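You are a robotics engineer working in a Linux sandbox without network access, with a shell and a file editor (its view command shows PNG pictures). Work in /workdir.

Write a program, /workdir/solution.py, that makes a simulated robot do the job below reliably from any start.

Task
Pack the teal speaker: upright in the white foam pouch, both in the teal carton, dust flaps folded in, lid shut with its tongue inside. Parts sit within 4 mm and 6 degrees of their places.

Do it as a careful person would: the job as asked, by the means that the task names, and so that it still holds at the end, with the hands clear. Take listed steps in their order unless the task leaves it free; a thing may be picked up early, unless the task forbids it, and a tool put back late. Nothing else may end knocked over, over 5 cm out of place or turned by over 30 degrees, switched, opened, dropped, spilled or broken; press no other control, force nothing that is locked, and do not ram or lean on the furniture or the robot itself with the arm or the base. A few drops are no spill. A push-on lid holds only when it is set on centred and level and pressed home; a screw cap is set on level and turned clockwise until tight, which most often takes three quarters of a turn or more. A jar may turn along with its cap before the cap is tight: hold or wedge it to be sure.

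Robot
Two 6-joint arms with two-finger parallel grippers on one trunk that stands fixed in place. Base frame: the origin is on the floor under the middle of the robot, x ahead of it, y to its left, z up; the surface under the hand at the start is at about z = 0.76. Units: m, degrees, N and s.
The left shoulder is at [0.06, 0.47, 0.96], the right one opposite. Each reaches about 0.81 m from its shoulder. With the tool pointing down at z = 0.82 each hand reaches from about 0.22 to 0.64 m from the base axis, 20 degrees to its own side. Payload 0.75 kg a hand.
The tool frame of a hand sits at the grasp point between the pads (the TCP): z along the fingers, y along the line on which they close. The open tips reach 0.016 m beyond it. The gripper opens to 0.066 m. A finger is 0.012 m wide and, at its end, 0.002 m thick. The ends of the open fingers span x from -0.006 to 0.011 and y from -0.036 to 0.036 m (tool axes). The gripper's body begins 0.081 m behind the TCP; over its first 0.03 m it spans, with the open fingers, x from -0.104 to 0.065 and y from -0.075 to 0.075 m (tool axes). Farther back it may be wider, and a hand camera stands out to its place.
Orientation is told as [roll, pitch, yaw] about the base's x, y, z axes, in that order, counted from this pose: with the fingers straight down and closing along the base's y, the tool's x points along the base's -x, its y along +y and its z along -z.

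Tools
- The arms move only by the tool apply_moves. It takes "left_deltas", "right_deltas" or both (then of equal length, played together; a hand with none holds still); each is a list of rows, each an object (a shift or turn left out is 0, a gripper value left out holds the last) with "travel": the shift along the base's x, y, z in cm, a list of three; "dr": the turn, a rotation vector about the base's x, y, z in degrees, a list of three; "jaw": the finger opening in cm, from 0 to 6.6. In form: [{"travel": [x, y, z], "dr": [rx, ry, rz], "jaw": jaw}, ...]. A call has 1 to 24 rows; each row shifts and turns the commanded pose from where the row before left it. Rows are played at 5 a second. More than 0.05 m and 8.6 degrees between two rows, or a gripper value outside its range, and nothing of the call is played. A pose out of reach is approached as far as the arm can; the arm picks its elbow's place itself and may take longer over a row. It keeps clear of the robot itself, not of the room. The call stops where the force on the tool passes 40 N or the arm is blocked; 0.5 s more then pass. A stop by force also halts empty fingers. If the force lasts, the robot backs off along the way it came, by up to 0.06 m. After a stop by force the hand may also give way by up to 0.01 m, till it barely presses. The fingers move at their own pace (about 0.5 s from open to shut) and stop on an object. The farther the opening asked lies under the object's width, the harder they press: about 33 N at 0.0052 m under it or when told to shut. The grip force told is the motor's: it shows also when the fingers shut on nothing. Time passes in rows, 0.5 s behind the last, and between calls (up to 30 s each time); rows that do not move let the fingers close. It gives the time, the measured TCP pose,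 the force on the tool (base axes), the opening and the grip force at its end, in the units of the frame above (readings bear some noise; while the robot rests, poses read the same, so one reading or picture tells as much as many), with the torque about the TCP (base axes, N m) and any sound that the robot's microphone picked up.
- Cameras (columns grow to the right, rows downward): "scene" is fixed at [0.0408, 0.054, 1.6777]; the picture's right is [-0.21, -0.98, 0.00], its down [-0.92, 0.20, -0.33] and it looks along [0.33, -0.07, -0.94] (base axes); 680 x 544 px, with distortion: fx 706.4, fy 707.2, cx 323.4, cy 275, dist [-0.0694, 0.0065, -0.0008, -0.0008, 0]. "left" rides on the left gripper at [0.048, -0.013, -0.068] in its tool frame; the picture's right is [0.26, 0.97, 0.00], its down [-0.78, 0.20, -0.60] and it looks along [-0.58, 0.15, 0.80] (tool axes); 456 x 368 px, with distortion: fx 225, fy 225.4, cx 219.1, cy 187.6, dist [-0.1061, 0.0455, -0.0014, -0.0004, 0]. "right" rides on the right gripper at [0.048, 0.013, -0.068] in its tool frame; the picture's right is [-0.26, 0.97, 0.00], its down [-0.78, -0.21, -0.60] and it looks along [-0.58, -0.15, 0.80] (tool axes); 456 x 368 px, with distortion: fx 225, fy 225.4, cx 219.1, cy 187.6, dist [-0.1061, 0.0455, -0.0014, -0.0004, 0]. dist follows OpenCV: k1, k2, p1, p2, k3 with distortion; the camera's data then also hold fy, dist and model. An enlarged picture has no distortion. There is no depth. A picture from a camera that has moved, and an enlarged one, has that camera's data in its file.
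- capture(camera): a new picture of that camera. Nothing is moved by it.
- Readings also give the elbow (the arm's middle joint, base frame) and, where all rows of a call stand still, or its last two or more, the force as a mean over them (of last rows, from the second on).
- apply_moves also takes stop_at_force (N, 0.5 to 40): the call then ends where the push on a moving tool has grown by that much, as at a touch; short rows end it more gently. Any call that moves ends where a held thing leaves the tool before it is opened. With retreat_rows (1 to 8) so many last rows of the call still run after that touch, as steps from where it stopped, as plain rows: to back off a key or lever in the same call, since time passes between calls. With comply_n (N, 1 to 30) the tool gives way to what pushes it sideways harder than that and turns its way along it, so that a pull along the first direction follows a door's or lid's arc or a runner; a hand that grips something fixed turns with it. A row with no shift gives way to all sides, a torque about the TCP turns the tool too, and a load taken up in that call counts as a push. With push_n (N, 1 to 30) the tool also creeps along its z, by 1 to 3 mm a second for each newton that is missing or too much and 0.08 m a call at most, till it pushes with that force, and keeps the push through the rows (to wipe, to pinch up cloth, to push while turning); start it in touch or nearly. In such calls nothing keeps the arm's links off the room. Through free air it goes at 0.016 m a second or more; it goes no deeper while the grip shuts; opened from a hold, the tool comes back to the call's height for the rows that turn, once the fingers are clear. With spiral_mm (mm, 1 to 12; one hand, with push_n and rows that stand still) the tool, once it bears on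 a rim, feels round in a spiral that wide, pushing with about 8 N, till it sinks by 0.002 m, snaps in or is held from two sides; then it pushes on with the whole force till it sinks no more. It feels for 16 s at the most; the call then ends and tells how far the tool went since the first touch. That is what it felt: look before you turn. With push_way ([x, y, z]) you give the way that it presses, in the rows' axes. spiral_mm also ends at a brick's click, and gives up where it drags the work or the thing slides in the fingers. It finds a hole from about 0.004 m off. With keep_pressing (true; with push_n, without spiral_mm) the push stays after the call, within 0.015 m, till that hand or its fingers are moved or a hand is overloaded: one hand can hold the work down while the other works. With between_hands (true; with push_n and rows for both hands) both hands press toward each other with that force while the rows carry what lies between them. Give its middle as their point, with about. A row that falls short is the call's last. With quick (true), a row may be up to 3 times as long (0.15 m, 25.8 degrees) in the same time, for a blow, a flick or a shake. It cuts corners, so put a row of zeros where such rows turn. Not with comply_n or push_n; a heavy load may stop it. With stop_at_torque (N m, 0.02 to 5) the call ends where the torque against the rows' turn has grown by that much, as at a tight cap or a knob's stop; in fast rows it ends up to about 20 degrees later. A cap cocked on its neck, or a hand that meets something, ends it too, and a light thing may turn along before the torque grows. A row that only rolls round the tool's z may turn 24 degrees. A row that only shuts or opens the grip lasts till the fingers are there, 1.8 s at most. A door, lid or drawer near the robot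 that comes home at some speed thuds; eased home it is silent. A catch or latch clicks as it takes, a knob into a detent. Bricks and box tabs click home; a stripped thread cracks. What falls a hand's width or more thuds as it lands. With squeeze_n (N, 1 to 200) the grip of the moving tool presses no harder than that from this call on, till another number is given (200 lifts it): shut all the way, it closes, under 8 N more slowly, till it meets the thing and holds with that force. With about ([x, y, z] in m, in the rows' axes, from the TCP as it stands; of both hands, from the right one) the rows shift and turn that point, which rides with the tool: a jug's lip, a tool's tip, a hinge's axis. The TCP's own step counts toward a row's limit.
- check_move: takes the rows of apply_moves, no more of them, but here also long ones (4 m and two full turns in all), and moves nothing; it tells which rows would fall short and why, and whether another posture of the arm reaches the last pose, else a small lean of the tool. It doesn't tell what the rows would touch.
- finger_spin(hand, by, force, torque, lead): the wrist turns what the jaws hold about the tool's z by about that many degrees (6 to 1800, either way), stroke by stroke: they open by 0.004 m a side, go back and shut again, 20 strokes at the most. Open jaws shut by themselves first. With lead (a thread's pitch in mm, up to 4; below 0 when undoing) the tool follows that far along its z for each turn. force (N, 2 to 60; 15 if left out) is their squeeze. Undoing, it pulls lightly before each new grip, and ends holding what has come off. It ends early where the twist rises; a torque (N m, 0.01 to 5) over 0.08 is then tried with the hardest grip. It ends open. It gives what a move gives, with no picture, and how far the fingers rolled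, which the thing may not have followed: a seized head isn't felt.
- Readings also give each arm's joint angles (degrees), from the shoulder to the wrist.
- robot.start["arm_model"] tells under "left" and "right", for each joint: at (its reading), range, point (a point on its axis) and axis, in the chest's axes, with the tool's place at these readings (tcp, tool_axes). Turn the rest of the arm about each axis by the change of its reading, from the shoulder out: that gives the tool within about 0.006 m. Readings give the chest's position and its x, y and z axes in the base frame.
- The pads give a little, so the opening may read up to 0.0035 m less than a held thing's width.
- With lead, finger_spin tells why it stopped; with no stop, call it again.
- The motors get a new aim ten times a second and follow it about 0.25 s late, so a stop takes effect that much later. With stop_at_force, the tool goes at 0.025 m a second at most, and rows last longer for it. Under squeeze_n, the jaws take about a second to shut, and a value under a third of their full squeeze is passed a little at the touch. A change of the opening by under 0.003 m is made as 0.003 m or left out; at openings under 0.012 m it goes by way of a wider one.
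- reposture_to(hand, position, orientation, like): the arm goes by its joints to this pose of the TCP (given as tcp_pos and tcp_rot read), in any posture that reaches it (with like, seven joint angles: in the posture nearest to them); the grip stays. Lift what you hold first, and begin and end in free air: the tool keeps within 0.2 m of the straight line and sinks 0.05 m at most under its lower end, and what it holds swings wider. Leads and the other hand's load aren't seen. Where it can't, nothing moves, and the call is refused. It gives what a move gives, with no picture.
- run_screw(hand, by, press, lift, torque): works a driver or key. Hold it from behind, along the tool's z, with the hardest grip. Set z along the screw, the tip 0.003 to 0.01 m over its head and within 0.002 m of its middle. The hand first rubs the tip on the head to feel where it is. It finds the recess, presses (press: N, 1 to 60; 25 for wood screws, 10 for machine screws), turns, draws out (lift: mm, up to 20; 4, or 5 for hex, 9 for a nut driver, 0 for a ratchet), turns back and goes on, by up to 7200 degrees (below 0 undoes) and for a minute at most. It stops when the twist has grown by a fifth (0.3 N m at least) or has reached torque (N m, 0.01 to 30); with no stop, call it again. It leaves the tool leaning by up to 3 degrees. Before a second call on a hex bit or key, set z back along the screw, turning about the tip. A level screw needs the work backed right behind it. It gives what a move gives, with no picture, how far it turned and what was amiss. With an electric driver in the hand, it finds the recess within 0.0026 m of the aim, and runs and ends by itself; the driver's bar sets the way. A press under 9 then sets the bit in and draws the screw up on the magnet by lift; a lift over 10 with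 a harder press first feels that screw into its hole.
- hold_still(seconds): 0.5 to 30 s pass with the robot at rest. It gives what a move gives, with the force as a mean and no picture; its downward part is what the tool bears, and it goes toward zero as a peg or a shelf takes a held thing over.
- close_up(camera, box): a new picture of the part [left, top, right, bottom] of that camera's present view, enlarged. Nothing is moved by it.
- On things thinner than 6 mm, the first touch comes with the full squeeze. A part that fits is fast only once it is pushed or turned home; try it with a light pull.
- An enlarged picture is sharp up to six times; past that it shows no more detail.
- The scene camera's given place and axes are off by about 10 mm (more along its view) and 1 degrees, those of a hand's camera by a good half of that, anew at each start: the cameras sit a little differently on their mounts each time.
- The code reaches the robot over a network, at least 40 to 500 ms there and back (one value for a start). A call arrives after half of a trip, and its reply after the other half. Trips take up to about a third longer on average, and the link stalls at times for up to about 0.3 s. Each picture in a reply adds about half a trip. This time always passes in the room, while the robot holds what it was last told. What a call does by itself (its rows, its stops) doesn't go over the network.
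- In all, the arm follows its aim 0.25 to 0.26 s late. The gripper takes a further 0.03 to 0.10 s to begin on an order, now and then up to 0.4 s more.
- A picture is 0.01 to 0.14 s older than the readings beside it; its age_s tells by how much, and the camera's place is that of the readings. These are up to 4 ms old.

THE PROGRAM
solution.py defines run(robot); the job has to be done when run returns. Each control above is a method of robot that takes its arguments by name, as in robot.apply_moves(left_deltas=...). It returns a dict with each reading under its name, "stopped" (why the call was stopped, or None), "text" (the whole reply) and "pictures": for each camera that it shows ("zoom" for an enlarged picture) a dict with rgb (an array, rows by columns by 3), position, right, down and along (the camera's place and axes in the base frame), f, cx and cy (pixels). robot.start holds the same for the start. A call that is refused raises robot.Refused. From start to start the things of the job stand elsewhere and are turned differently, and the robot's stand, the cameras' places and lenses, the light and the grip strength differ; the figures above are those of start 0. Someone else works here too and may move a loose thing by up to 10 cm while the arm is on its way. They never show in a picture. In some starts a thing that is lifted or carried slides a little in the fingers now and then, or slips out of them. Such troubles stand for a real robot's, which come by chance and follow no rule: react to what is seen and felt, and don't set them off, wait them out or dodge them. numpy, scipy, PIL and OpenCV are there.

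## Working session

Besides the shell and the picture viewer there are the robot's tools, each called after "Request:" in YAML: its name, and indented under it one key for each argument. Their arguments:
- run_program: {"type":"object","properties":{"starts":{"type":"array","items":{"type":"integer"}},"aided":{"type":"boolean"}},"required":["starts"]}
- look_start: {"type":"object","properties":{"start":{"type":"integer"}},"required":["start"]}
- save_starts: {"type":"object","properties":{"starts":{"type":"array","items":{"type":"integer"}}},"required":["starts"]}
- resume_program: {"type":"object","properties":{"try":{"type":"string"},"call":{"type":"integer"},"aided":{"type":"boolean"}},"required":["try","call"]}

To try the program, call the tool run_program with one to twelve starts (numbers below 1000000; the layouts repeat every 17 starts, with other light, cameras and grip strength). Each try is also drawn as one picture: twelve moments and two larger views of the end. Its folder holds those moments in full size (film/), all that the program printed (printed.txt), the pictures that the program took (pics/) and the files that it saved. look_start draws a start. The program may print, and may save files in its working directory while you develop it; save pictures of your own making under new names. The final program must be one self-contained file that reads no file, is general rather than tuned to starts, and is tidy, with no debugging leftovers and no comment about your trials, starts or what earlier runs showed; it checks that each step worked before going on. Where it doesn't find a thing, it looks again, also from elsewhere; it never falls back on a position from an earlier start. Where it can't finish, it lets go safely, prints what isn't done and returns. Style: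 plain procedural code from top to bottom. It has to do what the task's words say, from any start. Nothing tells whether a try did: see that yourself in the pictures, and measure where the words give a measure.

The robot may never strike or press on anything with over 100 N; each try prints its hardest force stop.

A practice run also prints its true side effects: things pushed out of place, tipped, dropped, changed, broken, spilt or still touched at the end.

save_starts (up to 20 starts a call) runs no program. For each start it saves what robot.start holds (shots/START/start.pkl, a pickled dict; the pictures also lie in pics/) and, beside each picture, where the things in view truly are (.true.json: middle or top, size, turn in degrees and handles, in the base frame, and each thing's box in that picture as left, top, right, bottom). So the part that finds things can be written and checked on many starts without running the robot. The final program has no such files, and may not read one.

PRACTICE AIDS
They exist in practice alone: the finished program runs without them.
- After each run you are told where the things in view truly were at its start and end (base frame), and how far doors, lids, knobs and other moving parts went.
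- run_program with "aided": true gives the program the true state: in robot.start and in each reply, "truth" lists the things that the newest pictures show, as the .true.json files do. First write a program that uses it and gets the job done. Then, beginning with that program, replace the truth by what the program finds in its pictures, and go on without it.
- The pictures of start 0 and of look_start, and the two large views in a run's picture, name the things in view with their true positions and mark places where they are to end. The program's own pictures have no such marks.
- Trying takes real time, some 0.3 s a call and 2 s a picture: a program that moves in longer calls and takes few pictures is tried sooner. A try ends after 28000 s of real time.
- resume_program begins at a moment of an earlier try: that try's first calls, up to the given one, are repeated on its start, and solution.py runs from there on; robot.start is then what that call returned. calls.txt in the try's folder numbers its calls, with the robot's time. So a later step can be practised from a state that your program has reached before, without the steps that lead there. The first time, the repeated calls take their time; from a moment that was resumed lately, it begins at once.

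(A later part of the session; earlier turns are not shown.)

```bash
cd /workdir && wc src/*.py && cat src/a_base.py src/b_shapes.py src/c_vision.py
```

```text
   87   285  1975 src/a_base.py
  105   804  5329 src/b_shapes.py
  181  1215  8287 src/c_vision.py
  187  1166  8240 src/d_arm.py
  208  1264 10140 src/e_look.py
  132   853  6375 src/f_plan.py
  143   777  6473 src/g_carry.py
   44   332  2253 src/h_fold.py
   63   237  2165 src/z_run.py
 1150  6933 51237 total
"""Pack the teal speaker into the foam pouch and the teal carton, and shut the carton.

The things are found by fitting their outlines to pictures. Each hand calibrates itself
from its own camera before it touches anything, and every step is checked by a new look.
Poses are 4x4 matrices, lengths are in metres and angles in radians.
"""
import itertools

import cv2
import numpy as np
from numpy.linalg import inv, norm
from scipy.optimize import least_squares
from scipy.spatial.transform import Rotation

DEG = np.pi / 180
TABLE = 0.76


class Trouble(Exception):
    """A step did not go as meant; the job goes on from a new look at the bench."""


# ---------------------------------------------------------------- geometry

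def rx(a):
    c, s = np.cos(a), np.sin(a)
    return np.array([[1, 0, 0], [0, c, -s], [0, s, c]])


def ry(a):
    c, s = np.cos(a), np.sin(a)
    return np.array([[c, 0, s], [0, 1, 0], [-s, 0, c]])


def rz(a):
    c, s = np.cos(a), np.sin(a)
    return np.array([[c, -s, 0], [s, c, 0], [0, 0, 1]])


def frame(R=np.eye(3), p=(0, 0, 0)):
    T = np.eye(4)
    T[:3, :3], T[:3, 3] = R, p
    return T


def shift(x=0, y=0, z=0):
    return frame(p=(x, y, z))


def apply(T, points):
    return np.asarray(points) @ T[:3, :3].T + T[:3, 3]


def unit(v):
    return v / np.maximum(norm(v, axis=-1, keepdims=True), 1e-12)


def turn(vector):
    return Rotation.from_rotvec(vector).as_matrix()


def from_six(x):
    return frame(turn(x[3:]), x[:3])


def to_six(T):
    return np.r_[T[:3, 3], Rotation.from_matrix(T[:3, :3]).as_rotvec()]


def blend(A, B, u):
    step = to_six(inv(A) @ B)
    return A @ from_six(u * step)


def yaw_of(T):
    return np.arctan2(T[1, 0] - T[0, 1], T[0, 0] + T[1, 1])


def tilt_of(T):
    return np.arccos(np.clip(T[2, 2], -1, 1))


def levelled(T, height):
    """The pose stood upright about the point at that height on its axis."""
    return frame(rz(yaw_of(T)), apply(T, [0, 0, height]) - [0, 0, height])


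# ---------------------------------------------------------------- shapes
# A mesh has vertices V, triangles F, their colours C and edges E (two vertices, two
# triangles). A thing's frame lies in the middle of its foot, with x along its length.

NOTHING, DARK, SHADE, WHITE, TEAL = range(5)
HEIGHT = {'speaker': 0.085, 'pouch': 0.090, 'carton': 0.117}
HALF_SIZE = {'speaker': (0.0435, 0.026), 'pouch': (0.0504, 0.031), 'carton': (0.0565, 0.035)}
FLAP_HINGE, FLAP_LENGTH = (0.0555, 0.116), 0.038
LID_HINGE, LID_LENGTH = (-0.034, 0.118), 0.0667
OPEN_FOLDS = np.array([132, 132, 140, 100]) * DEG    # flap at +x, flap at -x, lid, tongue
TIP = np.array([0.0036, 0, 0.016])                   # middle of the fingertips, tool axes
WIDE = 0.066


def loft(loops, colours, T=np.eye(4)):
    """A closed mesh through loops of points; colours are: first cap, each band, last cap."""
    n, last = len(loops[0]), (len(loops) - 1) * len(loops[0])
    faces = [(0, i + 1, i, colours[0]) for i in range(1, n - 1)]
    faces += [(last, last + i, last + i + 1, colours[-1]) for i in range(1, n - 1)]
    for k, i in itertools.product(range(len(loops) - 1), range(n)):
        a, b = k * n + i, k * n + (i + 1) % n
        faces += [(a, b, b + n, colours[k + 1]), (a, b + n, a + n, colours[k + 1])]
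    V, F, C = apply(T, np.concatenate(loops)), np.array(faces)[:, :3], np.array(faces)[:, 3]
    if np.linalg.det(V[F]).sum() < 0:
        F = F[:, ::-1]
    sides = {}
    for f, corners in enumerate(F):
        for i in range(3):
            sides.setdefault(tuple(sorted((corners[i], corners[i - 1]))), []).append(f)
    return dict(V=V, F=F, C=C, E=np.array([ends + tuple(f) for ends, f in sides.items()]))


def join(meshes):
    nv = np.cumsum([0] + [len(m['V']) for m in meshes])
    nf = np.cumsum([0] + [len(m['F']) for m in meshes])
    return dict(V=np.concatenate([m['V'] for m in meshes]),
                C=np.concatenate([m['C'] for m in meshes]),
                F=np.concatenate([m['F'] + v for m, v in zip(meshes, nv)]),
                E=np.concatenate([m['E'] + [v, v, f, f] for m, v, f in zip(meshes, nv, nf)]))


def moved(mesh, T):
    return dict(mesh, V=apply(T, mesh['V']))


def rect(x0, x1, y0, y1):
    return [(x0, y0), (x1, y0), (x1, y1), (x0, y1)]


def rounded(a, b, r, z, n=4):
    return [(sx * (a - r) + r * np.cos(u + k * np.pi / 2), sy * (b - r) + r * np.sin(u + k * np.pi / 2), z)
            for k, (sx, sy) in enumerate([(1, 1), (-1, 1), (-1, -1), (1, -1)])
            for u in np.linspace(0, np.pi / 2, n)]


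def slab(outline, z0, z1, colours, T=np.eye(4)):
    return loft([[(x, y, z) for x, y in outline] for z in (z0, z1)], colours, T)


def speaker_mesh():
    a, b, h, r = HALF_SIZE['speaker'][0], 0.0252, HEIGHT['speaker'], 0.0062
    levels = [(r - r * np.sin(u), r - r * np.cos(u)) for u in np.linspace(0.12, np.pi / 2, 4)]
    levels += [(inset, h - z) for inset, z in levels[::-1]]
    body = loft([rounded(a - i, b - i, r - i, z) for i, z in levels], [TEAL] * 9)
    grille = loft([rounded(0.0392, 0.0378, 0.004, y, 3) for y in (0.023, 0.0268)], [DARK] * 3,
                  frame(rx(np.pi / 2), [0, 0, 0.042]))
    knob = slab([(0.0104 * np.cos(u) - 0.0121, 0.0104 * np.sin(u)) for u in np.arange(16) * np.pi / 8],
                h, 0.0953, [DARK] * 3)
    key = slab(rect(0.0098, 0.0254, -0.0058, 0.0058), h, 0.0867, [DARK] * 3)
    return join([body, grille, knob, key])


def pouch_mesh():
    (a, b), h, r, w = HALF_SIZE['pouch'], HEIGHT['pouch'], 0.0077, 0.0031
    return loft([rounded(a, b, r, 0), rounded(a, b, r, h), rounded(a - w, b - w, r - w, h),
                 rounded(a - w, b - w, r - w, w)], [WHITE, WHITE, WHITE, SHADE, SHADE])


def carton_mesh(folds=OPEN_FOLDS):
    (a, b), h, w, band, up = HALF_SIZE['carton'], HEIGHT['carton'], 0.0015, 0.096, rx(np.pi / 2)
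    parts = [slab(rect(-a, a, -b, b), 0, w, [DARK, DARK, SHADE])]
    for end, fold in zip((1, -1), folds):
        wall = frame(rz((end + 1) * np.pi / 2) @ up)
        parts.append(slab(rect(-a, a, 0, band), b - w, b, [SHADE, SHADE, WHITE], wall))
        parts.append(slab(rect(-a, a, band, h), b - w, b, [SHADE, SHADE, TEAL], wall))
        parts.append(slab(rect(-b, b, 0, FLAP_HINGE[1]), a - w, a + 1e-5, [SHADE, TEAL, TEAL],
                          frame(rz(end * np.pi / 2) @ up)))
        flap = [(0, -0.033), (-end * FLAP_LENGTH, -0.0297), (-end * FLAP_LENGTH, 0.020), (0, 0.0335)]
        parts.append(slab(flap, -w / 2, w / 2, [WHITE, WHITE, TEAL],
                          frame(ry(end * fold), [end * FLAP_HINGE[0], 0, FLAP_HINGE[1]])))
    lid = frame(rx(folds[2]), [0, *LID_HINGE])
    tongue = [(-0.0545, 0), (0.0545, 0), (0.0545, 0.008), (0.048, 0.016), (-0.048, 0.016), (-0.0545, 0.008)]
    parts.append(slab(rect(-a, a, 0, LID_LENGTH), -w / 2, w / 2, [WHITE, WHITE, TEAL], lid))
    parts.append(slab(tongue, -w / 2, w / 2, [WHITE] * 3, lid @ frame(rx(-folds[3]), [0, LID_LENGTH, 0])))
    return join(parts)


def fingers_mesh(gap):
    sections = [(0.016, rect(-0.0014, 0.0086, -0.0002, 0.0016)),
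                (-0.038, rect(-0.0222, 0.018, 0.0059, 0.0291)),
                (-0.060, rect(-0.030, 0.026, 0.008, 0.032))]
    return join([loft([[(x, side * (gap / 2 + y), z) for x, y in outline] for z, outline in sections],
                      [DARK] * 4) for side in (1, -1)])


# ---------------------------------------------------------------- vision
# Poses and meshes in this part are in the camera's frame.

def camera_of(pic):
    x = unit(np.asarray(pic['right']))
    z = unit(pic['along'] - x * (x @ pic['along']))
    return frame(np.stack([x, np.cross(z, x), z], 1), pic['position'])


def pixels(pic, P):
    z = np.maximum(P[..., 2], 1e-3)
    x, y = P[..., 0] / z, P[..., 1] / z
    if 'dist' in pic:
        k1, k2, p1, p2, k3 = pic['dist']
        r2 = np.minimum(x * x + y * y, 3)
        g = 1 + r2 * (k1 + r2 * (k2 + r2 * k3))
        x, y = (x * g + 2 * p1 * x * y + p2 * (r2 + 2 * x * x),
                y * g + p1 * (r2 + 2 * y * y) + 2 * p2 * x * y)
    return np.stack([pic['f'] * x + pic['cx'], pic.get('fy', pic['f']) * y + pic['cy']], -1)


def in_view(pic, uv, margin=4):
    return ((uv > margin) & (uv < np.array(pic['rgb'].shape[1::-1]) - 1 - margin)).all(-1)


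def channels(pic):
    """Whiteness, tealness and log brightness of a picture."""
    if 'channels' not in pic:
        rgb = cv2.GaussianBlur(pic['rgb'].astype(np.float32), (0, 0), 0.8) / 255
        teal = np.clip(rgb[..., 1:].min(2) - rgb[..., 0], 0, 1) * 1.6
        pic['channels'] = np.stack([rgb.min(2), teal, np.log(rgb.mean(2) + 0.1)], -1)
    return pic['channels']


def sample(image, uv):
    rows = np.float32(uv).reshape(-1, uv.shape[-2], 2)
    values = [cv2.remap(image, part, None, cv2.INTER_LINEAR, borderMode=cv2.BORDER_REPLICATE)
              for part in np.array_split(rows, 1 + len(rows) // 30000)]
    return np.concatenate(values).reshape(uv.shape[:-1] + image.shape[2:])


def first_hit(mesh, rays):
    """How far along each ray the mesh is met (in ray lengths), and its colour there."""
    corners = mesh['V'][mesh['F']]
    volume = np.linalg.det(corners)
    front = volume < 0
    corners = corners[front]
    a, b, c = (np.float32(rays) @ np.float32(np.cross(corners[:, i], corners[:, i - 1]).T) for i in range(3))
    nearness = np.where((a >= 0) & (b >= 0) & (c >= 0), (a + b + c) / -volume[front], 0)
    best = nearness.max(1)
    return 1 / np.maximum(best, 1e-6), np.where(best > 0, mesh['C'][front][nearness.argmax(1)], NOTHING)


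def pick_rows(table, keep):
    return {key: column[keep] for key, column in table.items()}


def outline(mesh, T, others=(), step=0.003):
    """The visible edge points P of a mesh at pose T, in the mesh's own frame.

    The normal N points from the colour 'low' to the colour 'high'.
    """
    mesh = moved(mesh, T)
    V, E, C = mesh['V'], mesh['E'], mesh['C']
    front = np.linalg.det(V[mesh['F']]) < 0
    one, two = front[E[:, 2]], front[E[:, 3]]
    E = E[(one != two) | (one & two & (C[E[:, 2]] != C[E[:, 3]]))]
    start, span = V[E[:, 0]], V[E[:, 1]] - V[E[:, 0]]
    count = np.round(norm(np.cross(unit(start), span), axis=1) / step + 0.15).astype(int)
    k = np.repeat(np.arange(len(E)), count)
    u = (np.concatenate([np.arange(n) for n in count]) + 0.5) / count[k]
    P = start[k] + u[:, None] * span[k]
    N = unit(np.cross(P, span[k]))
    depth, colour = first_hit(join([mesh, *others]), np.concatenate([P + 0.0006 * N, P - 0.0006 * N, P]))
    hidden = (1 - depth.reshape(3, -1)) * norm(P, axis=1)
    a, b, _ = colour.reshape(3, -1)
    keep = (a != b) & (hidden[2] < 0.0015) & (hidden.max(0) < 0.008) & (P[:, 2] > 0.02)
    N = np.where((a > b)[:, None], N, -N)
    return pick_rows(dict(P=apply(inv(T), P), N=N @ T[:3, :3], high=np.maximum(a, b), low=np.minimum(a, b)), keep)


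def is_strong(edges):
    """Which edge points have a bright colour against a dark one, or teal against any."""
    return (edges['high'] == TEAL) | ((edges['high'] > DARK) & (edges['low'] <= DARK))


def on_screen(pic, T, edges):
    P = apply(T, edges['P'])
    uv = pixels(pic, P)
    along = unit(pixels(pic, P + 1e-4 * np.cross(unit(P), edges['N'] @ T[:3, :3].T)) - uv)
    return uv, np.stack([along[:, 1], -along[:, 0]], 1)


def match_edges(pic, T, edges, reach):
    """For each edge point, the picture's edge within reach pixels: its place, normal and weight."""
    uv, n = on_screen(pic, T, edges)
    each = np.arange(len(uv))
    s = np.arange(-int(reach) - 3.0, int(reach) + 4)
    line = uv[:, None] + s[None, :, None] * n[:, None]
    profile = sum(sample(channels(pic), line + k * (n[:, None, ::-1] * [1, -1])) for k in (-1.5, 0, 1.5)) / 3
    kind = np.select([edges['high'] == TEAL, edges['high'] == DARK], [1, 2], 0)
    rise = (profile[:, 2:] - profile[:, :-2])[each, :, kind]
    rise = np.where((kind == 2)[:, None], np.abs(rise), rise)
    peak = (rise[:, 1:-1] >= rise[:, 2:]) & (rise[:, 1:-1] >= rise[:, :-2])
    j = (peak * np.minimum(rise[:, 1:-1], 0.25) * np.exp(-0.7 * (s[2:-2] / reach) ** 2)).argmax(1)
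    a, b, c = (rise[each, j + k] for k in range(3))
    offset = s[j + 2] + np.clip(0.5 * (a - c) / np.minimum(a - 2 * b + c, -1e-6), -0.5, 0.5)
    weight = np.clip((b - 0.015) / 0.08, 0, 1) * peak[each, j] * in_view(pic, uv)
    weight *= np.where((edges['high'] == WHITE) & (edges['low'] == SHADE), 0.5, 1)
    return uv + offset[:, None] * n, n, weight


def fit(pic, mesh, T, others, spread, reach=0.008, use=None):
    """Refine a pose by the picture's edges; spread tells how far it may shift and turn.

    Returns the pose and the share of the visible outline that the picture bears out.
    """
    middle = frame(p=mesh['V'].mean(0))
    before, after, x = T @ middle, inv(middle), np.zeros(6)
    prior = np.diag(np.repeat(spread, 6 // len(spread)) ** -2.0)
    scale = pic['f'] / norm(before[:3, 3])
    for width in np.geomspace(reach, 0.0008, 7):
        width = max(width * scale, 2.5)
        edges = outline(mesh, T, others)
        edges = pick_rows(edges, use(edges) if use else edges['high'] > DARK)
        if len(edges['P']) < 10:
            return T, 0
        goal, n, weight = match_edges(pic, T, edges, width)

        def miss(x):
            return ((pixels(pic, apply(before @ from_six(x) @ after, edges['P'])) - goal) * n).sum(1)

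        for part in (0.6, 0.4, 0.3, 0.25):
            r = miss(x)
            J = np.stack([miss(x + 1e-5 * v) - r for v in np.eye(6)], 1) / 1e-5
            w = weight / (1 + (r / (part * width)) ** 2) ** 2 / (0.6 * width) ** 2
            x = x - np.linalg.solve(J.T @ (J * w[:, None]) + prior, J.T @ (w * r) + prior @ x)
        T = before @ from_six(x) @ after
    counted = in_view(pic, goal) & (True if use else is_strong(edges))
    good = (np.abs(miss(x)) < max(1.5, 0.0008 * scale)) & (weight > 0.2)
    return T, (good & counted).sum() / max(counted.sum(), 30)


def search(pic, mesh, T, shifts, yaws, others=()):
    """The best of the shifts for each yaw about the pose T, as (score, pose), best first."""
    found = []
    for yaw in yaws:
        U = T @ frame(rz(yaw))
        edges = outline(mesh, U, others, step=0.007)
        edges = pick_rows(edges, is_strong(edges))
        if len(edges['P']) < 10:
            continue
        across = on_screen(pic, U, edges)[1] * max(1.5, 0.0025 * pic['f'] / norm(U[:3, 3]))
        uv = pixels(pic, apply(U, edges['P'])[None] + (shifts @ T[:3, :3].T)[:, None])
        rise = sample(channels(pic), uv + across) - sample(channels(pic), uv - across)
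        rise = np.where(edges['high'] == TEAL, rise[..., 1], rise[..., 0]) * in_view(pic, uv)
        score = np.clip(rise / 0.25, -1, 1).mean(1)
        found.append((score.max(), T @ frame(rz(yaw), shifts[score.argmax()])))
    return sorted(found, key=lambda entry: -entry[0])


def grid(span, step, axes=2):
    line = np.arange(-span, span + step / 2, step)
    return np.stack(np.meshgrid(line, line, line if axes == 3 else 0), -1).reshape(-1, 3)


def enlarge(robot, name, lens, points, margin=6):
    """An enlarged picture round some points, or None if they are out of the camera's view."""
    size = np.array(lens['rgb'].shape[1::-1])
    uv = pixels(lens, points)
    low, high = np.maximum(uv.min(0) - margin, 0), np.minimum(uv.max(0) + margin, size)
    if (high - low).min() < 20:
        return None
    return robot.close_up(camera=name, box=[int(v) for v in (*low, *high)])['pictures']['zoom']


def padded(mesh, pad):
    """The corners of a box round the mesh."""
    return np.array(list(itertools.product(*zip(mesh['V'].min(0) - pad, mesh['V'].max(0) + pad))))
```

```bash
cd /workdir && cat src/d_arm.py src/e_look.py
```

```text
# ---------------------------------------------------------------- arms
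# The joints' readings are off by constant angles ('offset'), and the camera sits off its
# given place ('mount'). Both are found from pictures. 'hand' poses are true ones.

DOWN = np.diag([-1.0, 1.0, -1.0])
TOOL_AXES = ry(-np.pi / 2) @ DOWN
PLAY = np.array([0.30, 0.80, 0.42, 0.09, 0.12, 0.26]) * DEG    # half the friction's dead band
LOWEST = np.array([-170, -100, 26, -170, 15, -171]) * DEG
HIGHEST = np.array([170, 66, 165, 170, 122, 171]) * DEG
OVER_ALL = 0.20                                                 # a height over all things


def forward(arm, q):
    upper, fore, tool, crank = arm['links']
    R = rz(q[0]) @ ry(q[1] + q[2] - np.pi / 2)
    wrist = arm['shoulder'] + (rz(q[0]) @ ry(q[1] + crank))[:, 2] * upper + R[:, 0] * fore
    R = R @ rx(q[3]) @ ry(q[4]) @ rx(q[5]) @ TOOL_AXES
    return frame(R, wrist + tool * R[:, 2])


def inverse(arm, T):
    """The joint angles for a tool pose; out of reach, the arm comes out stretched."""
    upper, fore, tool, crank = arm['links']
    w = T[:3, 3] - tool * T[:3, 2] - arm['shoulder']
    d = min(norm(w), upper + fore - 1e-6)
    waist = np.arctan2(w[1], w[0])
    lift = np.arctan2(norm(w[:2]), w[2]) - np.arccos((upper**2 + d * d - fore**2) / (2 * upper * d)) - crank
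    elbow = np.arccos((d * d - upper**2 - fore**2) / (2 * upper * fore)) + crank
    M = (rz(waist) @ ry(lift + elbow - np.pi / 2)).T @ T[:3, :3] @ TOOL_AXES.T
    return np.array([waist, lift, elbow, np.arctan2(M[1, 0], -M[2, 0]), np.arccos(np.clip(M[0, 0], -1, 1)),
                     np.arctan2(M[0, 1], M[0, 2])])


def tool_read(reply, side):
    R = Rotation.from_euler('xyz', reply[side + '_tcp_rot'], degrees=True).as_matrix()
    return frame(R @ DOWN, reply[side + '_tcp_pos'])


def new_arm(robot, side):
    model, chest = robot.start['arm_model'][side], np.array(robot.start['chest position'])
    shoulder, elbow, wrist = (np.array(model['point'][i]) for i in (1, 3, 5))
    crank = np.arctan2(norm((elbow - shoulder)[:2]) * np.sign((elbow - shoulder)[:2] @ (wrist - shoulder)[:2]),
                       (elbow - shoulder)[2]) - model['at'][1] * DEG
    tool, lens = tool_read(robot.start, side), robot.start['pictures'][side]
    given = inv(tool) @ camera_of(lens)
    arm = dict(robot=robot, side=side, shoulder=np.round(chest + shoulder, 3), lens=lens,
               links=(norm(elbow - shoulder), norm(wrist - elbow), norm(model['tcp'] - wrist), crank),
               given=given, mount=given, offset=np.zeros(6), trim=np.eye(4), views=[], held=None,
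               aim=tool, sag=np.zeros(6), gap=robot.start[side + '_grip_width'])
    arm['q'] = inverse(arm, tool)
    return arm


def hand(arm, q=None):
    return forward(arm, (arm['q'] if q is None else q) + arm['offset']) @ arm['trim']


def joints_for(arm, H):
    return inverse(arm, H @ inv(arm['trim'])) - arm['offset']


def reaches(arm, H, spare=0):
    q = joints_for(arm, H)
    return bool((q > LOWEST + spare).all() and (q < HIGHEST - spare).all())


def drive(arm, path, jaw=None, touching=False, rest=0, **options):
    """Play a path of joint angles, then so many rows of rest.

    The command leads each moving joint by its friction, and by the sag that earlier moves showed.
    """
    side, start = arm['side'], arm['q']
    rows, aim, expected, way = [], arm['aim'], start, np.zeros(6)
    for q in path:
        gone = q - expected
        way = np.sign(gone) * ((np.abs(gone) > 0.05 * DEG) | (gone * way > 0))
        last, aim, expected = aim, forward(arm, q + arm['sag'] + way * PLAY), expected + np.abs(way) * gone
        step = to_six(inv(last) @ aim)
        count = int(max(norm(step[:3]) / 0.048, norm(step[3:]) / (8.4 * DEG))) + 1
        travel, spin = last[:3, :3] @ step[:3] * 100 / count, last[:3, :3] @ step[3:] / DEG / count
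        rows += [dict(travel=travel.tolist(), dr=spin.tolist()) for _ in range(count)]
    rows += [{} for _ in range(rest if rows else max(rest, 1))]
    if jaw is not None:
        rows[0]['jaw'] = jaw * 100
    for first in range(0, len(rows), 24):
        reply = arm['robot'].apply_moves(**{side + '_deltas': rows[first:first + 24]}, **options)
        if reply['stopped']:
            break
    tool = tool_read(reply, side)
    arm.update(q=inverse(arm, tool), gap=reply[side + '_grip_width'], aim=tool if reply['stopped'] else aim)
    if reply['stopped']:
        raise Trouble('the %s arm was stopped: %s' % (side, reply['stopped']))
    if not touching:
        trust = np.interp(np.abs(expected - start).max(), [2 * DEG, 20 * DEG], [0.5, 0.9])
        arm['sag'] = np.clip(arm['sag'] + trust * (expected - arm['q']), -3 * DEG, 3 * DEG)
    return reply


def eased(count):
    """Shares of a way that begin and end gently."""
    speed = np.minimum(1, np.minimum(np.arange(1, count + 3), np.arange(count + 2, 0, -1)) / 3)
    return np.cumsum(speed) / speed.sum()


def line_to(arm, H, step, start=None):
    """Joint angles along a straight line to the pose H, with the wrist kept within its range."""
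    qa = arm['q'] if start is None else joints_for(arm, start)
    qb = joints_for(arm, H)
    A, B = hand(arm, np.r_[qa[:5], 0]), hand(arm, np.r_[qb[:5], 0])
    length = max(norm(B[:3, 3] - A[:3, 3]) / step, np.abs(qb - qa).max() / (250 * DEG * step))
    path = []
    for u in eased(int(length) + 1) if length > 0.05 else ():
        spin = (1 - u) * qa[5] + u * qb[5]
        q = joints_for(arm, blend(A, B, u))
        path.append(np.r_[q[:5], spin + q[5]])
    return path


def move(arm, poses, step=0.03, **options):
    """Go in straight lines through some poses."""
    path = []
    for start, H in zip([None, *poses], poses):
        path += line_to(arm, H, step, start)
    return drive(arm, path, **options)


def settle(arm, H, point, within=0.0008, below=0.005):
    """Correct by the readings till that point of the hand is in its place.

    Small misses are left to the wrist, whose joints have the least friction.
    """
    for _ in range(6):
        now = hand(arm)
        miss, twist = apply(H, point) - apply(now, point), yaw_of(H @ inv(now))
        wrist = apply(now, [0, 0, -arm['links'][2]])
        lever = apply(now, point) - wrist
        swing = turn(np.cross(lever, miss * [1, 1, 0]) / (lever @ lever) - twist * unit(lever))
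        goal = frame(swing, wrist) @ frame(p=-wrist) @ now
        if not -0.002 < miss[2] < below or tilt_of(H @ inv(goal)) > 1.2 * DEG:
            goal = shift(z=-np.clip(miss[2], 0, below) * (miss[2] < below)) @ H
        elif norm(miss[:2]) < within and abs(twist) < 0.5 * DEG:
            break
        drive(arm, [joints_for(arm, goal)], rest=1)


def set_jaw(arm, gap, **options):
    return drive(arm, [], jaw=gap, touching=True, rest=2, **options)


def leaned(arm, H, point, most, spare=0):
    """The pose leaned about a point of the hand as little as the arm's reach needs, or None."""
    pivot = apply(H, point)
    axis = unit(np.cross(pivot - arm['shoulder'], [0, 0, 1]))
    for lean in np.linspace(0, most, int(most / (1.5 * DEG)) + 2):
        pose = frame(turn(lean * axis), pivot) @ frame(p=-pivot) @ H
        if joints_for(arm, pose)[2] > LOWEST[2] + spare:
            return pose if reaches(arm, pose, spare) else None
    return None


def within_reach(arm, H, point, most):
    pose = leaned(arm, H, point, most)
    if pose is None:
        raise Trouble('the %s arm does not reach its work' % arm['side'])
    return pose


def lowest_point(arm):
    """The foot of what the hand holds, or else its fingertips."""
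    return arm['hold'][:3, 3] if arm['held'] else TIP


def lifted(arm, H, height):
    """The pose raised till its lowest point is that high over the bench."""
    point = lowest_point(arm)
    H = shift(z=max(0, TABLE + height - apply(H, point)[2])) @ H
    pose = leaned(arm, H, point, 40 * DEG)
    return H if pose is None else pose


def park(arm):
    """Take the hand out of the way and out of the scene camera's view of the work."""
    H = frame(DOWN, [0.30, 0.50 * np.sign(arm['shoulder'][1]), 1.05])
    if norm(hand(arm)[:3, 3] - H[:3, 3]) > 0.03:
        move(arm, [lifted(arm, hand(arm), OVER_ALL), H], step=0.045, jaw=None if arm['held'] else WIDE)


# ---------------------------------------------------------------- finding the things

def new_things():
    meshes = dict(speaker=speaker_mesh(), pouch=pouch_mesh(), carton=carton_mesh())
    things = {name: dict(name=name, pose=None, touches=0, contents=[]) for name in meshes}
    for name, mesh in meshes.items():
        shape(things[name], mesh)
    things['carton']['folds'] = OPEN_FOLDS.copy()
    return things


def shape(thing, shell):
    """Give a thing its mesh, with what it holds, and points along its edges to keep clear of."""
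    ends = shell['V'][shell['E'][:, :2]]
    points = np.concatenate([ends[:, 0] + u * (ends[:, 1] - ends[:, 0]) for u in np.linspace(0, 1, 12)])
    points = points[np.unique(np.round(points / 0.008), axis=0, return_index=True)[1]]
    thing.update(shell=shell, mesh=join([shell, *thing['contents']]), points=points)


def meshes_of(things, view, but=()):
    """The meshes of the things with a known place, as seen from a camera at that pose."""
    return [moved(thing['mesh'], inv(view) @ thing['pose']) for thing in things.values()
            if thing['pose'] is not None and thing['name'] not in but]


def find_in_scene(robot, pic, thing):
    """Search the bench for a thing in the scene camera's picture; returns its pose or None."""
    view, mesh, top = camera_of(pic), thing['mesh'], HEIGHT[thing['name']]
    white, teal = channels(pic)[..., 0] > 0.45, channels(pic)[..., 1] > 0.3
    share = cv2.blur(np.float32(teal if thing['name'] == 'speaker' else white | teal), (9, 9))
    shifts, found = grid(0.04, 0.004), []
    yaws = np.arange(0, 360 if thing['name'] == 'carton' else 180, 9) * DEG
    for x, y in itertools.product(np.arange(0.25, 0.58, 0.08), np.arange(-0.32, 0.33, 0.08)):
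        T = inv(view) @ shift(x, y, TABLE)
        uv = pixels(pic, apply(T, shifts + [0, 0, top]))
        likely = (sample(share, uv[None])[0] > 0.3) & in_view(pic, uv)
        if likely.any():
            found += search(pic, mesh, T, shifts[likely], yaws)[:1]
    for score, T in sorted(found, key=lambda entry: -entry[0])[:3]:
        near = enlarge(robot, 'scene', pic, apply(T, padded(mesh, 0.012)))
        flips = (0,) if thing['name'] == 'carton' else (0, np.pi)
        T, quality = max((fit(near, mesh, T @ frame(rz(flip)), (), (0.02, 0.02)) for flip in flips),
                         key=lambda entry: entry[1])
        if quality > 0.55 and tilt_of(view @ T) < 8 * DEG:
            ray = apply(view @ T, [0, 0, top]) - view[:3, 3]
            place = view[:3, 3] + ray * (TABLE + top - view[2, 3]) / ray[2]
            return frame(rz(yaw_of(view @ T)), place - [0, 0, top])
    return None


def work_area(pic, things):
    """The corners of the patch of bench from its near edge to the farthest of the things."""
    feet = np.concatenate([apply(thing['pose'], rounded(*HALF_SIZE[name], 0, 0))
                           for name, thing in things.items() if thing['pose'] is not None])
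    low, high = feet.min(0)[:2], feet.max(0)[:2]
    x, y = np.meshgrid(low[0] - np.arange(-0.02, 0.2, 0.002), np.arange(low[1] - 0.05, high[1] + 0.05, 0.004))
    points = apply(inv(camera_of(pic)), np.stack([x, y, np.full_like(x, TABLE)], -1))
    red = sample(cv2.GaussianBlur(np.float32(pic['rgb'][..., 0]), (0, 0), 0.8), pixels(pic, points))
    other = np.abs(np.log((red + 10) / (np.quantile(red[:, :10], 0.3) + 10))) > 0.45
    edges = x[0, np.c_[other[:, :-1], np.ones(len(x))].argmax(1)][~other[:, :8].any(1)]
    low[0] = min(low[0], np.median(edges) + 0.03) if len(edges) > 10 else low[0]
    return low - [0, 0.02], high + [0, 0.02]


def find_fingers(arm):
    """Find where the camera sits on the hand from the outline of the open fingers."""
    mesh, T = fingers_mesh(arm['gap']), inv(arm['given'])
    pic = arm['robot'].close_up(camera=arm['side'], box=[0, 0, *arm['lens']['rgb'].shape[1::-1]])['pictures']['zoom']

    def near_tips(edges):
        return edges['P'][:, 2] > -0.025

    edges = outline(mesh, T, step=0.002)
    edges = pick_rows(edges, near_tips(edges))
    smooth = cv2.GaussianBlur(channels(pic)[..., 2], (0, 0), 1.2)
    slopes = np.stack([cv2.Sobel(smooth, cv2.CV_32F, 1, 0), cv2.Sobel(smooth, cv2.CV_32F, 0, 1)], -1) / 4
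    shifts = grid(0.018, 0.001, axes=3)
    scores = []
    for some in np.array_split(shifts, 20):
        slope = sample(slopes, pixels(pic, apply(T, edges['P'])[None] + some[:, None]))
        across = np.abs((slope * on_screen(pic, T, edges)[1]).sum(-1))
        scores.append(np.minimum(across * (across / (norm(slope, axis=-1) + 1e-6)) ** 4, 0.06).mean(1))
    T = frame(p=shifts[np.concatenate(scores).argmax()]) @ T
    T, quality = fit(pic, mesh, T, (), (0.01, 0.006), 0.0015, near_tips)
    return inv(T), quality


def calibrate(arm):
    """Find the joints' offsets: things stand upright on the bench and stay put between views."""
    def misses(x):
        trim, out, last = from_six(x[6:]), [x / np.repeat([1.5 * DEG, 0.001, 0.5 * DEG], [6, 3, 3])], {}
        for key, q, seen in arm['views']:
            T = forward(arm, q + x[:6]) @ trim @ arm['mount'] @ seen
            out += [T[:2, 2] / (0.35 * DEG), [(T[2, 3] - TABLE - HEIGHT[key[0]]) / 0.003]]
            if key in last:
                out.append(to_six(inv(last[key]) @ T)[[0, 1, 2, 5]] / [0.0005, 0.0005, 0.001, 0.2 * DEG])
            last[key] = T
        return np.concatenate(out)

    x = np.r_[arm['offset'], to_six(arm['trim'])]
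    for scale in (8, 1.5):
        x = least_squares(misses, x, loss='cauchy', f_scale=scale, x_scale=0.01, max_nfev=15).x
    arm['offset'], arm['trim'] = x[:6], from_six(x[6:])


def hand_picture(arm, points):
    """An enlarged picture from the hand's camera round some points in the base frame."""
    pic = enlarge(arm['robot'], arm['side'], arm['lens'], apply(inv(hand(arm) @ arm['mount']), points))
    if pic is None:
        raise Trouble('the %s hand does not see its work' % arm['side'])
    arm['q'] = inverse(arm, camera_of(pic) @ inv(arm['given']))
    return pic, hand(arm) @ arm['mount']


def in_hand(arm):
    """The meshes of the fingers and of what they hold, in the camera's frame."""
    meshes = [fingers_mesh(arm['gap'])]
    if arm['held']:
        meshes.append(moved(arm['held']['mesh'], arm['hold']))
    return [moved(mesh, inv(arm['mount'])) for mesh in meshes]


def look(arm, things, name, doubt=0.015):
    """Measure a standing thing with the hand's camera; doubt is how far off it may be.

    Returns the picture and the thing's pose in the camera's frame.
    """
    thing, top, free = things[name], HEIGHT[name], name != 'speaker' and not arm['held']
    spread = (0.03, 0.1) if free else (0.03, 0.03, 0.001, 0.003, 0.003, 0.1)
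    for doubt in (doubt, 0.07):
        pic, view = hand_picture(arm, apply(thing['pose'], padded(thing['mesh'], doubt)))
        others = in_hand(arm) + meshes_of(things, view, but=[name])
        yaws = np.linspace(-1, 1, 5) * min(300 * doubt, 10) * DEG
        found = search(pic, thing['mesh'], inv(view) @ thing['pose'], grid(doubt, 0.002), yaws, others)
        T, quality = fit(pic, thing['mesh'], found[0][1], others, spread) if found else (None, 0)
        if quality > 0.65 and tilt_of(view @ T) < 10 * DEG:
            break
    else:
        raise Trouble('the %s is not where it was seen before' % name)
    if free:
        arm['views'].append(((name, thing['touches']), arm['q'], T @ shift(z=top)))
        calibrate(arm)
    thing['pose'] = levelled(hand(arm) @ arm['mount'] @ T, top)
    return pic, T


def bearing(arm, point):
    return np.arctan2(point[1] - arm['shoulder'][1], point[0] - arm['shoulder'][0])


def viewpoint(arm, thing, yaw, distance, lean=0):
    """A pose from which the hand's camera sees a thing's top past the fingertips, or None."""
    target = apply(thing['pose'], [0, 0, HEIGHT[thing['name']]])
    sight = distance * unit(np.array([-0.25, 0, 1])) + arm['mount'][:3, 3]
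    sight += np.array([-0.03, 0, 0.04]) * (thing['name'] == 'carton')
    for lean in np.arange(lean, 50 * DEG, 3 * DEG):
        R = turn(-lean * rz(bearing(arm, target))[:, 1]) @ rz(yaw) @ DOWN
        H = frame(R, target - R @ sight)
        H = shift(z=max(0, TABLE + OVER_ALL - apply(H, TIP)[2])) @ H
        if reaches(arm, H, spare=8 * DEG):
            return H
    return None


def view_from_above(arm, things, name, yaw=None, doubt=0.02):
    """Move the empty hand over a thing, turned to about that yaw, and look at it."""
    yaw = yaw_of(hand(arm) @ frame(DOWN)) if yaw is None else yaw
    for yaw in (yaw, bearing(arm, things[name]['pose'][:3, 3])):
        H = viewpoint(arm, things[name], yaw, 0.19)
        if H is not None:
            move(arm, [lifted(arm, hand(arm), OVER_ALL), H], step=0.04, jaw=WIDE)
            return look(arm, things, name, doubt)
    raise Trouble('the %s arm cannot look at the %s' % (arm['side'], name))


def is_ready(arm):
    return len(arm['views']) >= 5


def get_ready(arm, things, name):
    """Calibrate an arm by looking at a thing from several sides."""
    mounts = [find_fingers(arm)]
    for swing, distance, lean in ((0, 0.23, 8), (-80, 0.19, 0), (-20, 0.27, 28), (80, 0.19, 0), (20, 0.18, 0)):
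        yaw = bearing(arm, things[name]['pose'][:3, 3]) + swing * DEG
        H = viewpoint(arm, things[name], yaw, distance, lean * DEG)
        if H is None:
            continue
        move(arm, [H], step=0.04)
        if len(mounts) < 3:
            mounts.append(find_fingers(arm))
            arm['mount'] = max(mounts, key=lambda entry: entry[1])[0]
        look(arm, things, name, doubt=0.06 if not arm['views'] else 0.025)


def survey(robot, arms, things):
    """Find every thing that no hand holds with the scene camera; returns its picture."""
    for arm in arms:
        park(arm)
    pic = robot.capture(camera='scene')['pictures']['scene']
    for name, thing in things.items():
        if all(arm['held'] is not thing for arm in arms):
            thing['pose'] = find_in_scene(robot, pic, thing)
            thing['touches'] += 1
            if thing['pose'] is None:
                raise Trouble('the %s is not in sight' % name)
    return pic
```

```bash
cd /workdir && cat src/f_plan.py src/g_carry.py src/h_fold.py src/z_run.py
```

```text
# ---------------------------------------------------------------- planning

GRIP_DEPTH = {'speaker': 0.013, 'pouch': 0.010}
HAND_BOXES = np.array([[(-0.006, -0.041, 0.004), (0.011, 0.041, 0.016)],        # fingers
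                       [(-0.013, -0.050, -0.014), (0.014, 0.050, 0.004)],
                       [(-0.023, -0.062, -0.039), (0.019, 0.062, -0.014)],
                       [(-0.030, -0.075, -0.081), (0.026, 0.075, -0.039)],
                       [(0.020, -0.035, -0.100), (0.085, 0.035, -0.052)],       # camera
                       [(-0.104, -0.075, -0.200), (0.085, 0.075, -0.081)]])     # body
FLIPS = (np.eye(4), frame(rz(np.pi)))


def obstacles(things, but=()):
    points = [apply(thing['pose'], thing['points']) for thing in things.values()
              if thing['pose'] is not None and thing['name'] not in but]
    return np.concatenate(points + [[(0, 0, 0)]])


def room(points, T, boxes):
    """The least distance from some points to boxes that stand at the pose T."""
    P = apply(inv(T), points)[:, None]
    return norm(np.maximum(np.maximum(boxes[:, 0] - P, P - boxes[:, 1]), 0), axis=2).min()


def box_of(thing):
    return np.array([[thing['mesh']['V'].min(0), thing['mesh']['V'].max(0)]])


def room_for(arm, points, H):
    """The room round a hand at the pose H and round what it holds."""
    load = room(points, H @ arm['hold'], box_of(arm['held'])) if arm['held'] else np.inf
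    return min(load, room(points, H, HAND_BOXES))


def pose_cost(arm, points, H, point, most):
    """How awkward a working pose is; infinite where it is out of reach or too tight."""
    pose = leaned(arm, H, point, most, spare=2 * DEG) if norm(H[:2, 3] - arm['shoulder'][:2]) < 0.7 else None
    gap = -1 if pose is None else room(points, pose, HAND_BOXES)
    if gap < 0.004:
        return np.inf
    q = joints_for(arm, pose)
    return (tilt_of(pose @ inv(H)) / (4 * DEG) + max(0, 0.02 - gap) / 0.004
            + max(0, 40 * DEG - q[2]) / (15 * DEG) + (q[5] / (120 * DEG)) ** 2)


def grips(arms, things, name):
    """The ways to hold a thing across its width, as (cost, arm, the thing's pose in the hand)."""
    thing = things[name]
    if thing['pose'] is None:
        return [(0, arm, arm['hold']) for arm in arms if arm['held'] is thing]
    points, found = obstacles(things, but=[name]), []
    middle = [0, box_of(thing)[0, :, 1].mean(), HEIGHT[name] - GRIP_DEPTH[name]]
    for arm, flip, pitch in itertools.product(arms, FLIPS, np.array([0, -10, 10, -20, 20]) * DEG):
        grip = frame(flip[:3, :3] @ ry(pitch) @ DOWN, middle) @ frame(p=-TIP)
        cost = pose_cost(arm, points, thing['pose'] @ grip, TIP, 5 * DEG) + abs(pitch) / (7 * DEG)
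        found += [(cost, arm, inv(grip))] if cost < np.inf else []
    return found


def best_way(options, points, place, heights):
    """The cheapest of some grips to bring a thing down over a place, as (cost, arm, hold, flip)."""
    best = (np.inf, None, None, None)
    for (cost, arm, hold), flip in itertools.product(options, FLIPS):
        for height, most in zip(heights, (3 * DEG, 0)):
            if cost < best[0]:
                cost += pose_cost(arm, points, place @ flip @ shift(z=height) @ inv(hold), hold[:3, 3], most)
        if cost < best[0]:
            best = (cost, arm, hold, flip)
    return best


def way_into(arms, things, name, container):
    rim = HEIGHT[container]
    return best_way(grips(arms, things, name), obstacles(things, but=[name, container]),
                    things[container]['pose'], (rim + 0.006, rim + GRIP_DEPTH[name] - HEIGHT[name]))


def transfers(things):
    return [pair for pair in (('speaker', 'pouch'), ('pouch', 'carton')) if pair[0] in things]


def hitch(arms, things):
    """How awkward the transfers that remain are; one that no arm can make counts heavily."""
    return sum(min(way_into(arms, things, *pair)[0], limit) for pair, limit in zip(transfers(things), (60, 25)))


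def free_places(arms, things, area, name):
    """Free places for a thing on the bench, those that both arms reach well first."""
    points, found = obstacles(things, but=[name]) * [1, 1, 0] + [0, 0, TABLE], []
    for yaw in np.arange(0, 180, 30) * DEG:
        half = np.abs(rz(yaw)[:2, :2]) @ HALF_SIZE[name]
        for x, y in itertools.product(*map(np.arange, area[0] + half, area[1] - half, (0.02, 0.02))):
            place = frame(rz(yaw), [x, y, TABLE])
            gap = room(points, place, box_of(things[name]))
            far = max(norm((place[:3, 3] - arm['shoulder'])[:2]) for arm in arms)
            if gap > 0.02:
                found.append((max(far, 0.54) + max(0, 0.055 - gap), place))
    return [place for _, place in sorted(found, key=lambda entry: entry[0])]


def way_aside(arms, things, area, name):
    """The best place to set a thing down for what follows, as (cost, arm, hold, place)."""
    options, points = grips(arms, things, name), obstacles(things, but=[name])
    best, tried = (np.inf, None, None, None), 0
    for place in free_places(arms, things, area, name) if options else ():
        cost, arm, hold, flip = best_way(options, points, place, (0.02, 0))
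        if cost < np.inf:
            cost = cost / 2 + hitch(arms, dict(things, **{name: dict(things[name], pose=place)}))
            best, tried = min(best, (cost, arm, hold, place @ flip), key=lambda entry: entry[0]), tried + 1
        if tried > (12 if best[0] < 12 else 120):
            break
    return best


def next_move(arms, things, area):
    """What to carry next, as (name, arm, hold, goal); the goal is a container's name or a place."""
    name, container = transfers(things)[0]
    held = [arm['held']['name'] for arm in arms if arm['held']]
    if held in ([], [name]):
        cost, arm, hold, _ = way_into(arms, things, name, container)
        moves = [(hitch(arms, things) if not held else cost, name, arm, hold, container)] if arm else []
    else:
        moves = []
    for other in held or [other for other in ('pouch', 'speaker') if other in things]:
        if not moves or min(move[0] for move in moves) > 12:
            cost, arm, hold, place = way_aside(arms, things, area, other)
            moves += [(cost + 6, other, arm, hold, place)] if arm else []
    if not moves:
        raise Trouble('no arm can bring the %s to the %s' % (name, container))
    return min(moves, key=lambda entry: entry[0])[1:]


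# ---------------------------------------------------------------- picking and placing

CARRY_HEIGHTS = (0.11, 0.135, 0.16, 0.19)
FLOOR = {'pouch': 0.0031, 'carton': 0.0015}


def carry(arm, things, H, heights=CARRY_HEIGHTS):
    """Bring the load to the pose H, at the lowest height that clears the other things."""
    points = obstacles(things)
    for height in heights:
        via = [lifted(arm, hand(arm), height), lifted(arm, H, height)]
        if all(room_for(arm, points, hand(arm, q)) > 0.01 for q in line_to(arm, via[1], 0.015, via[0])):
            break
    move(arm, [*via, H], step=0.025)


def lower(arm, above, H, point):
    """Go down from one pose to another, and come back if something is in the way."""
    now = hand(arm)
    astray = frame((now @ inv(above))[:3, :3], apply(H, point)) @ frame(p=-apply(H, point))
    move(arm, [astray @ H], step=0.012)
    if apply(hand(arm), point)[2] > apply(H, point)[2] + 0.005:
        move(arm, [now])
        raise Trouble('the %s hand met something on its way down' % arm['side'])


def measure_hold(arm):
    """See how the load sits in the fingers; the empty pouch gives too much to be measured."""
    thing = arm['held']
    if arm['gap'] < 0.02:
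        arm['held'] = None
        raise Trouble('the %s is not in the fingers' % thing['name'])
    if thing['name'] == 'pouch' and not thing['contents']:
        return
    pic, _ = hand_picture(arm, apply(hand(arm) @ arm['hold'], padded(thing['mesh'], 0.008)))
    T, quality = fit(pic, thing['mesh'], inv(arm['mount']) @ arm['hold'], in_hand(arm)[:1], (0.01, 0.05), 0.005)
    if quality < 0.3:
        raise Trouble('the %s has moved in the fingers' % thing['name'])
    arm['hold'] = arm['mount'] @ T


def pick(arm, things, name, hold):
    """Take a thing across its width so that it has the pose 'hold' in the hand."""
    thing = things[name]

    def over(rise, lean):
        return within_reach(arm, shift(z=rise) @ thing['pose'] @ inv(hold), TIP, lean * DEG)

    view_from_above(arm, things, name, yaw_of(thing['pose'] @ inv(hold) @ frame(DOWN)), doubt=0.03)
    move(arm, [over(0.04, 25)])
    look(arm, things, name, doubt=0.008)
    above = over(GRIP_DEPTH[name] + 0.007, 12)
    move(arm, [above], step=0.015)
    settle(arm, above, TIP)
    lower(arm, above, over(0.001, 9), TIP)
    settle(arm, over(0, 9), TIP, within=0.0015)
    set_jaw(arm, 0, squeeze_n=25 if name == 'speaker' or thing['contents'] else 3)
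    arm.update(held=thing, hold=inv(hand(arm)) @ thing['pose'])
    thing.update(pose=None, touches=thing['touches'] + 1)
    move(arm, [lifted(arm, hand(arm), 0.025)], step=0.012)
    measure_hold(arm)


def let_go(arm):
    """Ease the grip, open the fingers a little and rise; returns the load's last pose."""
    pose = hand(arm) @ arm['hold']
    set_jaw(arm, 0, squeeze_n=3)
    set_jaw(arm, min(2 * HALF_SIZE[arm['held']['name']][1] + 0.004, WIDE))
    arm['held'] = None
    move(arm, [lifted(arm, hand(arm), apply(hand(arm), TIP)[2] - TABLE + 0.04)], step=0.015, squeeze_n=200)
    return pose


def load_at(arm, pose, lean):
    return within_reach(arm, pose @ inv(arm['hold']), arm['hold'][:3, 3], lean * DEG)


def set_down(arm, things, place):
    """Stand the load on the bench."""
    thing = arm['held']
    carry(arm, things, load_at(arm, shift(z=0.02) @ place, 10), (0.02, *CARRY_HEIGHTS))
    measure_hold(arm)
    lower(arm, load_at(arm, shift(z=0.02) @ place, 10), load_at(arm, shift(z=-0.001) @ place, 3), arm['hold'][:3, 3])
    pose = let_go(arm)
    thing['pose'] = frame(rz(yaw_of(pose)), [*pose[:2, 3], TABLE])
    view_from_above(arm, things, thing['name'])


def side_view(arm, things, container, H):
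    """The pose beside H from which the camera best fixes a container's place, past the load."""
    thing, points, found = things[container], obstacles(things), []
    for aside, back, height in itertools.product((-0.115, -0.085, 0.085, 0.115), (-0.005, 0.025), (0.11, 0.15, 0.19)):
        V = lifted(arm, frame(p=H[:3, :2] @ [back, aside] * [1, 1, 0]) @ H, height)
        if reaches(arm, V) and room_for(arm, points, V) > 0.012:
            T = inv(V @ arm['mount']) @ thing['pose']
            edges = outline(thing['mesh'], T, in_hand(arm), step=0.005)
            seen = is_strong(edges) & in_view(arm['lens'], pixels(arm['lens'], apply(T, edges['P'])), 12)
            rows = np.c_[edges['N'][:, :2], np.cross(edges['P'], edges['N'])[:, 2] / 0.03][seen]
            firmness = np.linalg.eigvalsh(rows.T @ rows)[0]
            found.append((np.sqrt(abs(firmness)) - tilt_of(V @ inv(H)) / (15 * DEG) - 8 * height, V))
    if not found:
        raise Trouble('there is no view of the %s' % container)
    return max(found, key=lambda entry: entry[0])[1]


def put_into(arm, things, container):
    """Lower the load into a container till the fingertips are at the rim, and let it go."""
    thing, target, rim = arm['held'], things[container], HEIGHT[container]
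    flip = way_into([arm], things, thing['name'], container)[3]

    def at(height, lean):
        return load_at(arm, target['pose'] @ flip @ shift(z=height), lean)

    carry(arm, things, side_view(arm, things, container, at(rim + 0.015, 15)))
    look(arm, things, container, doubt=0.025)
    carry(arm, things, at(rim + 0.015, 15))
    measure_hold(arm)
    foot = arm['hold'][:3, 3]
    move(arm, [at(rim + 0.007, 8)])
    settle(arm, at(rim + 0.007, 8), foot)
    lower(arm, at(rim + 0.007, 8), at(rim - 0.012, 6), foot)
    tips = apply(inv(arm['hold']), TIP + [(-0.005, 0, 0), (0.005, 0, 0)])[:, 2].min()
    lower(arm, at(rim - 0.012, 6), at(rim + 0.007 - tips, 3), foot)
    settle(arm, at(rim + 0.002 - tips, 3), foot)
    let_go(arm)
    thing['pose'] = target['pose'] @ flip @ shift(z=FLOOR[container])
    target['touches'] += 1
    check_seat(arm, things, thing['name'], container)


def check_seat(arm, things, name, container):
    """See that a thing sits in its container; from then on it counts as a part of it."""
    thing, target = things[name], things[container]
    seat = inv(target['pose']) @ thing['pose']
    pic, T = view_from_above(arm, things, container, doubt=0.015)
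    U, quality = fit(pic, thing['mesh'], T @ seat, [*in_hand(arm), moved(target['shell'], T)], (0.005, 0.02), 0.004)
    seat = inv(T) @ U
    print(name, quality, to_six(seat) * np.repeat([1000, 1 / DEG], 3))
    target['contents'].append(moved(thing['mesh'], seat))
    shape(target, target['shell'])
    del things[name]


# ---------------------------------------------------------------- folding
# A hinge's frame has x along the crease and y towards the carton's middle.

HINGES = [frame(rz(end * np.pi / 2), [end * FLAP_HINGE[0], -0.004, FLAP_HINGE[1]]) for end in (1, -1)]
HINGES += [shift(0, *LID_HINGE)]
LENGTHS = (FLAP_LENGTH, FLAP_LENGTH, LID_LENGTH)
LAP = 0.012    # how far a fingertip reaches past the free edge that it pushes


def stroke(length, start, end):
    """The way of a fingertip that gets behind a flap, lifts it and presses it down."""
    def arc(radius, angle):
        return np.array([0, radius * np.cos(angle), radius * np.sin(angle)])

    upright, step = min(start, np.pi / 2), 0.005 / length
    way = [arc(length, a) - [0, 0, LAP + 0.01 * (a - upright)] for a in np.arange(start, upright, -step)]
    way += [arc(length - LAP, a) for a in np.linspace(upright, end, int((upright - end) / step) + 2)]
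    return [way[0] + [0, -0.008, 0], *way]


def stroke_poses(arm, things, part, way):
    """The open hand's poses that take one fingertip along a way, and how awkward they are."""
    hinge, best = things['carton']['pose'] @ HINGES[part], (np.inf, None)
    for flip, side in zip(FLIPS, (-1, 1)):
        tip = TIP + [0, side * WIDE / 2, 0]
        poses = [leaned(arm, hinge @ frame(flip[:3, :3] @ DOWN, p) @ frame(p=-tip), tip, 25 * DEG) for p in way]
        if all(H is not None for H in poses):
            spins = np.array([joints_for(arm, H)[5] for H in poses])
            cost = max(tilt_of(H @ frame(DOWN)) for H in poses) / (5 * DEG) + (np.abs(spins).max() / (120 * DEG)) ** 2
            best = min(best, (cost, poses), key=lambda entry: entry[0])
    return best


def fold(arm, things, part, end):
    """Fold a dust flap or the lid in to that angle with the inside of one open finger."""
    carton = things['carton']
    way = stroke(LENGTHS[part], carton['folds'][part], end)
    poses = stroke_poses(arm, things, part, way)[1]
    if poses is None:
        raise Trouble('the %s arm does not reach round the carton' % arm['side'])
    move(arm, [lifted(arm, hand(arm), OVER_ALL), lifted(arm, poses[0], OVER_ALL), poses[0]], jaw=WIDE)
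    settle(arm, poses[0], TIP, within=0.003)
    carton['touches'] += 1
    return poses


# ---------------------------------------------------------------- the job

def distance(arm, thing):
    return norm((thing['pose'][:3, 3] - arm['shoulder'])[:2])


def give_way(arms, arm):
    for other in arms:
        if other is not arm:
            park(other)


def take_stock(robot, arms, things, error):
    """Find the things; returns the work area and the scene camera's error, seen by a hand."""
    area = np.array(work_area(survey(robot, arms, things), things))
    sighted = {name: thing['pose'] for name, thing in things.items() if thing['pose'] is not None}
    for name in sighted:
        things[name]['pose'] = shift(*error) @ sighted[name]
    if not any(arm['held'] for arm in arms):
        name = 'pouch' if 'pouch' in things else 'carton'
        arm = min(arms, key=lambda arm: distance(arm, things[name]))
        if is_ready(arm):
            view_from_above(arm, things, name, doubt=0.03)
        else:
            get_ready(arm, things, name)
        error = (things[name]['pose'] - sighted.pop(name))[:2, 3]
        for name in sighted:
            things[name]['pose'] = shift(*error) @ sighted[name]
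    return area + error, error


def make_ready(arms, arm, things):
    give_way(arms, arm)
    if not is_ready(arm):
        names = [name for name in things if name != 'speaker']
        get_ready(arm, things, min(names, key=lambda name: distance(arm, things[name]) - 0.15 * (name == 'pouch')))


def carry_next(arms, things, area):
    name, arm, hold, goal = next_move(arms, things, area)
    make_ready(arms, arm, things)
    if not arm['held']:
        pick(arm, things, name, hold)
    if isinstance(goal, str):
        put_into(arm, things, goal)
    else:
        set_down(arm, things, goal)


def run(robot):
    arms, things = [new_arm(robot, side) for side in ('left', 'right')], new_things()
    area, error = None, np.zeros(2)
    for _ in range(3):
        try:
            area, error = take_stock(robot, arms, things, error)
            while transfers(things):
                carry_next(arms, things, area)
            break
        except Trouble as trouble:
            print(trouble)
    return arms, things
```

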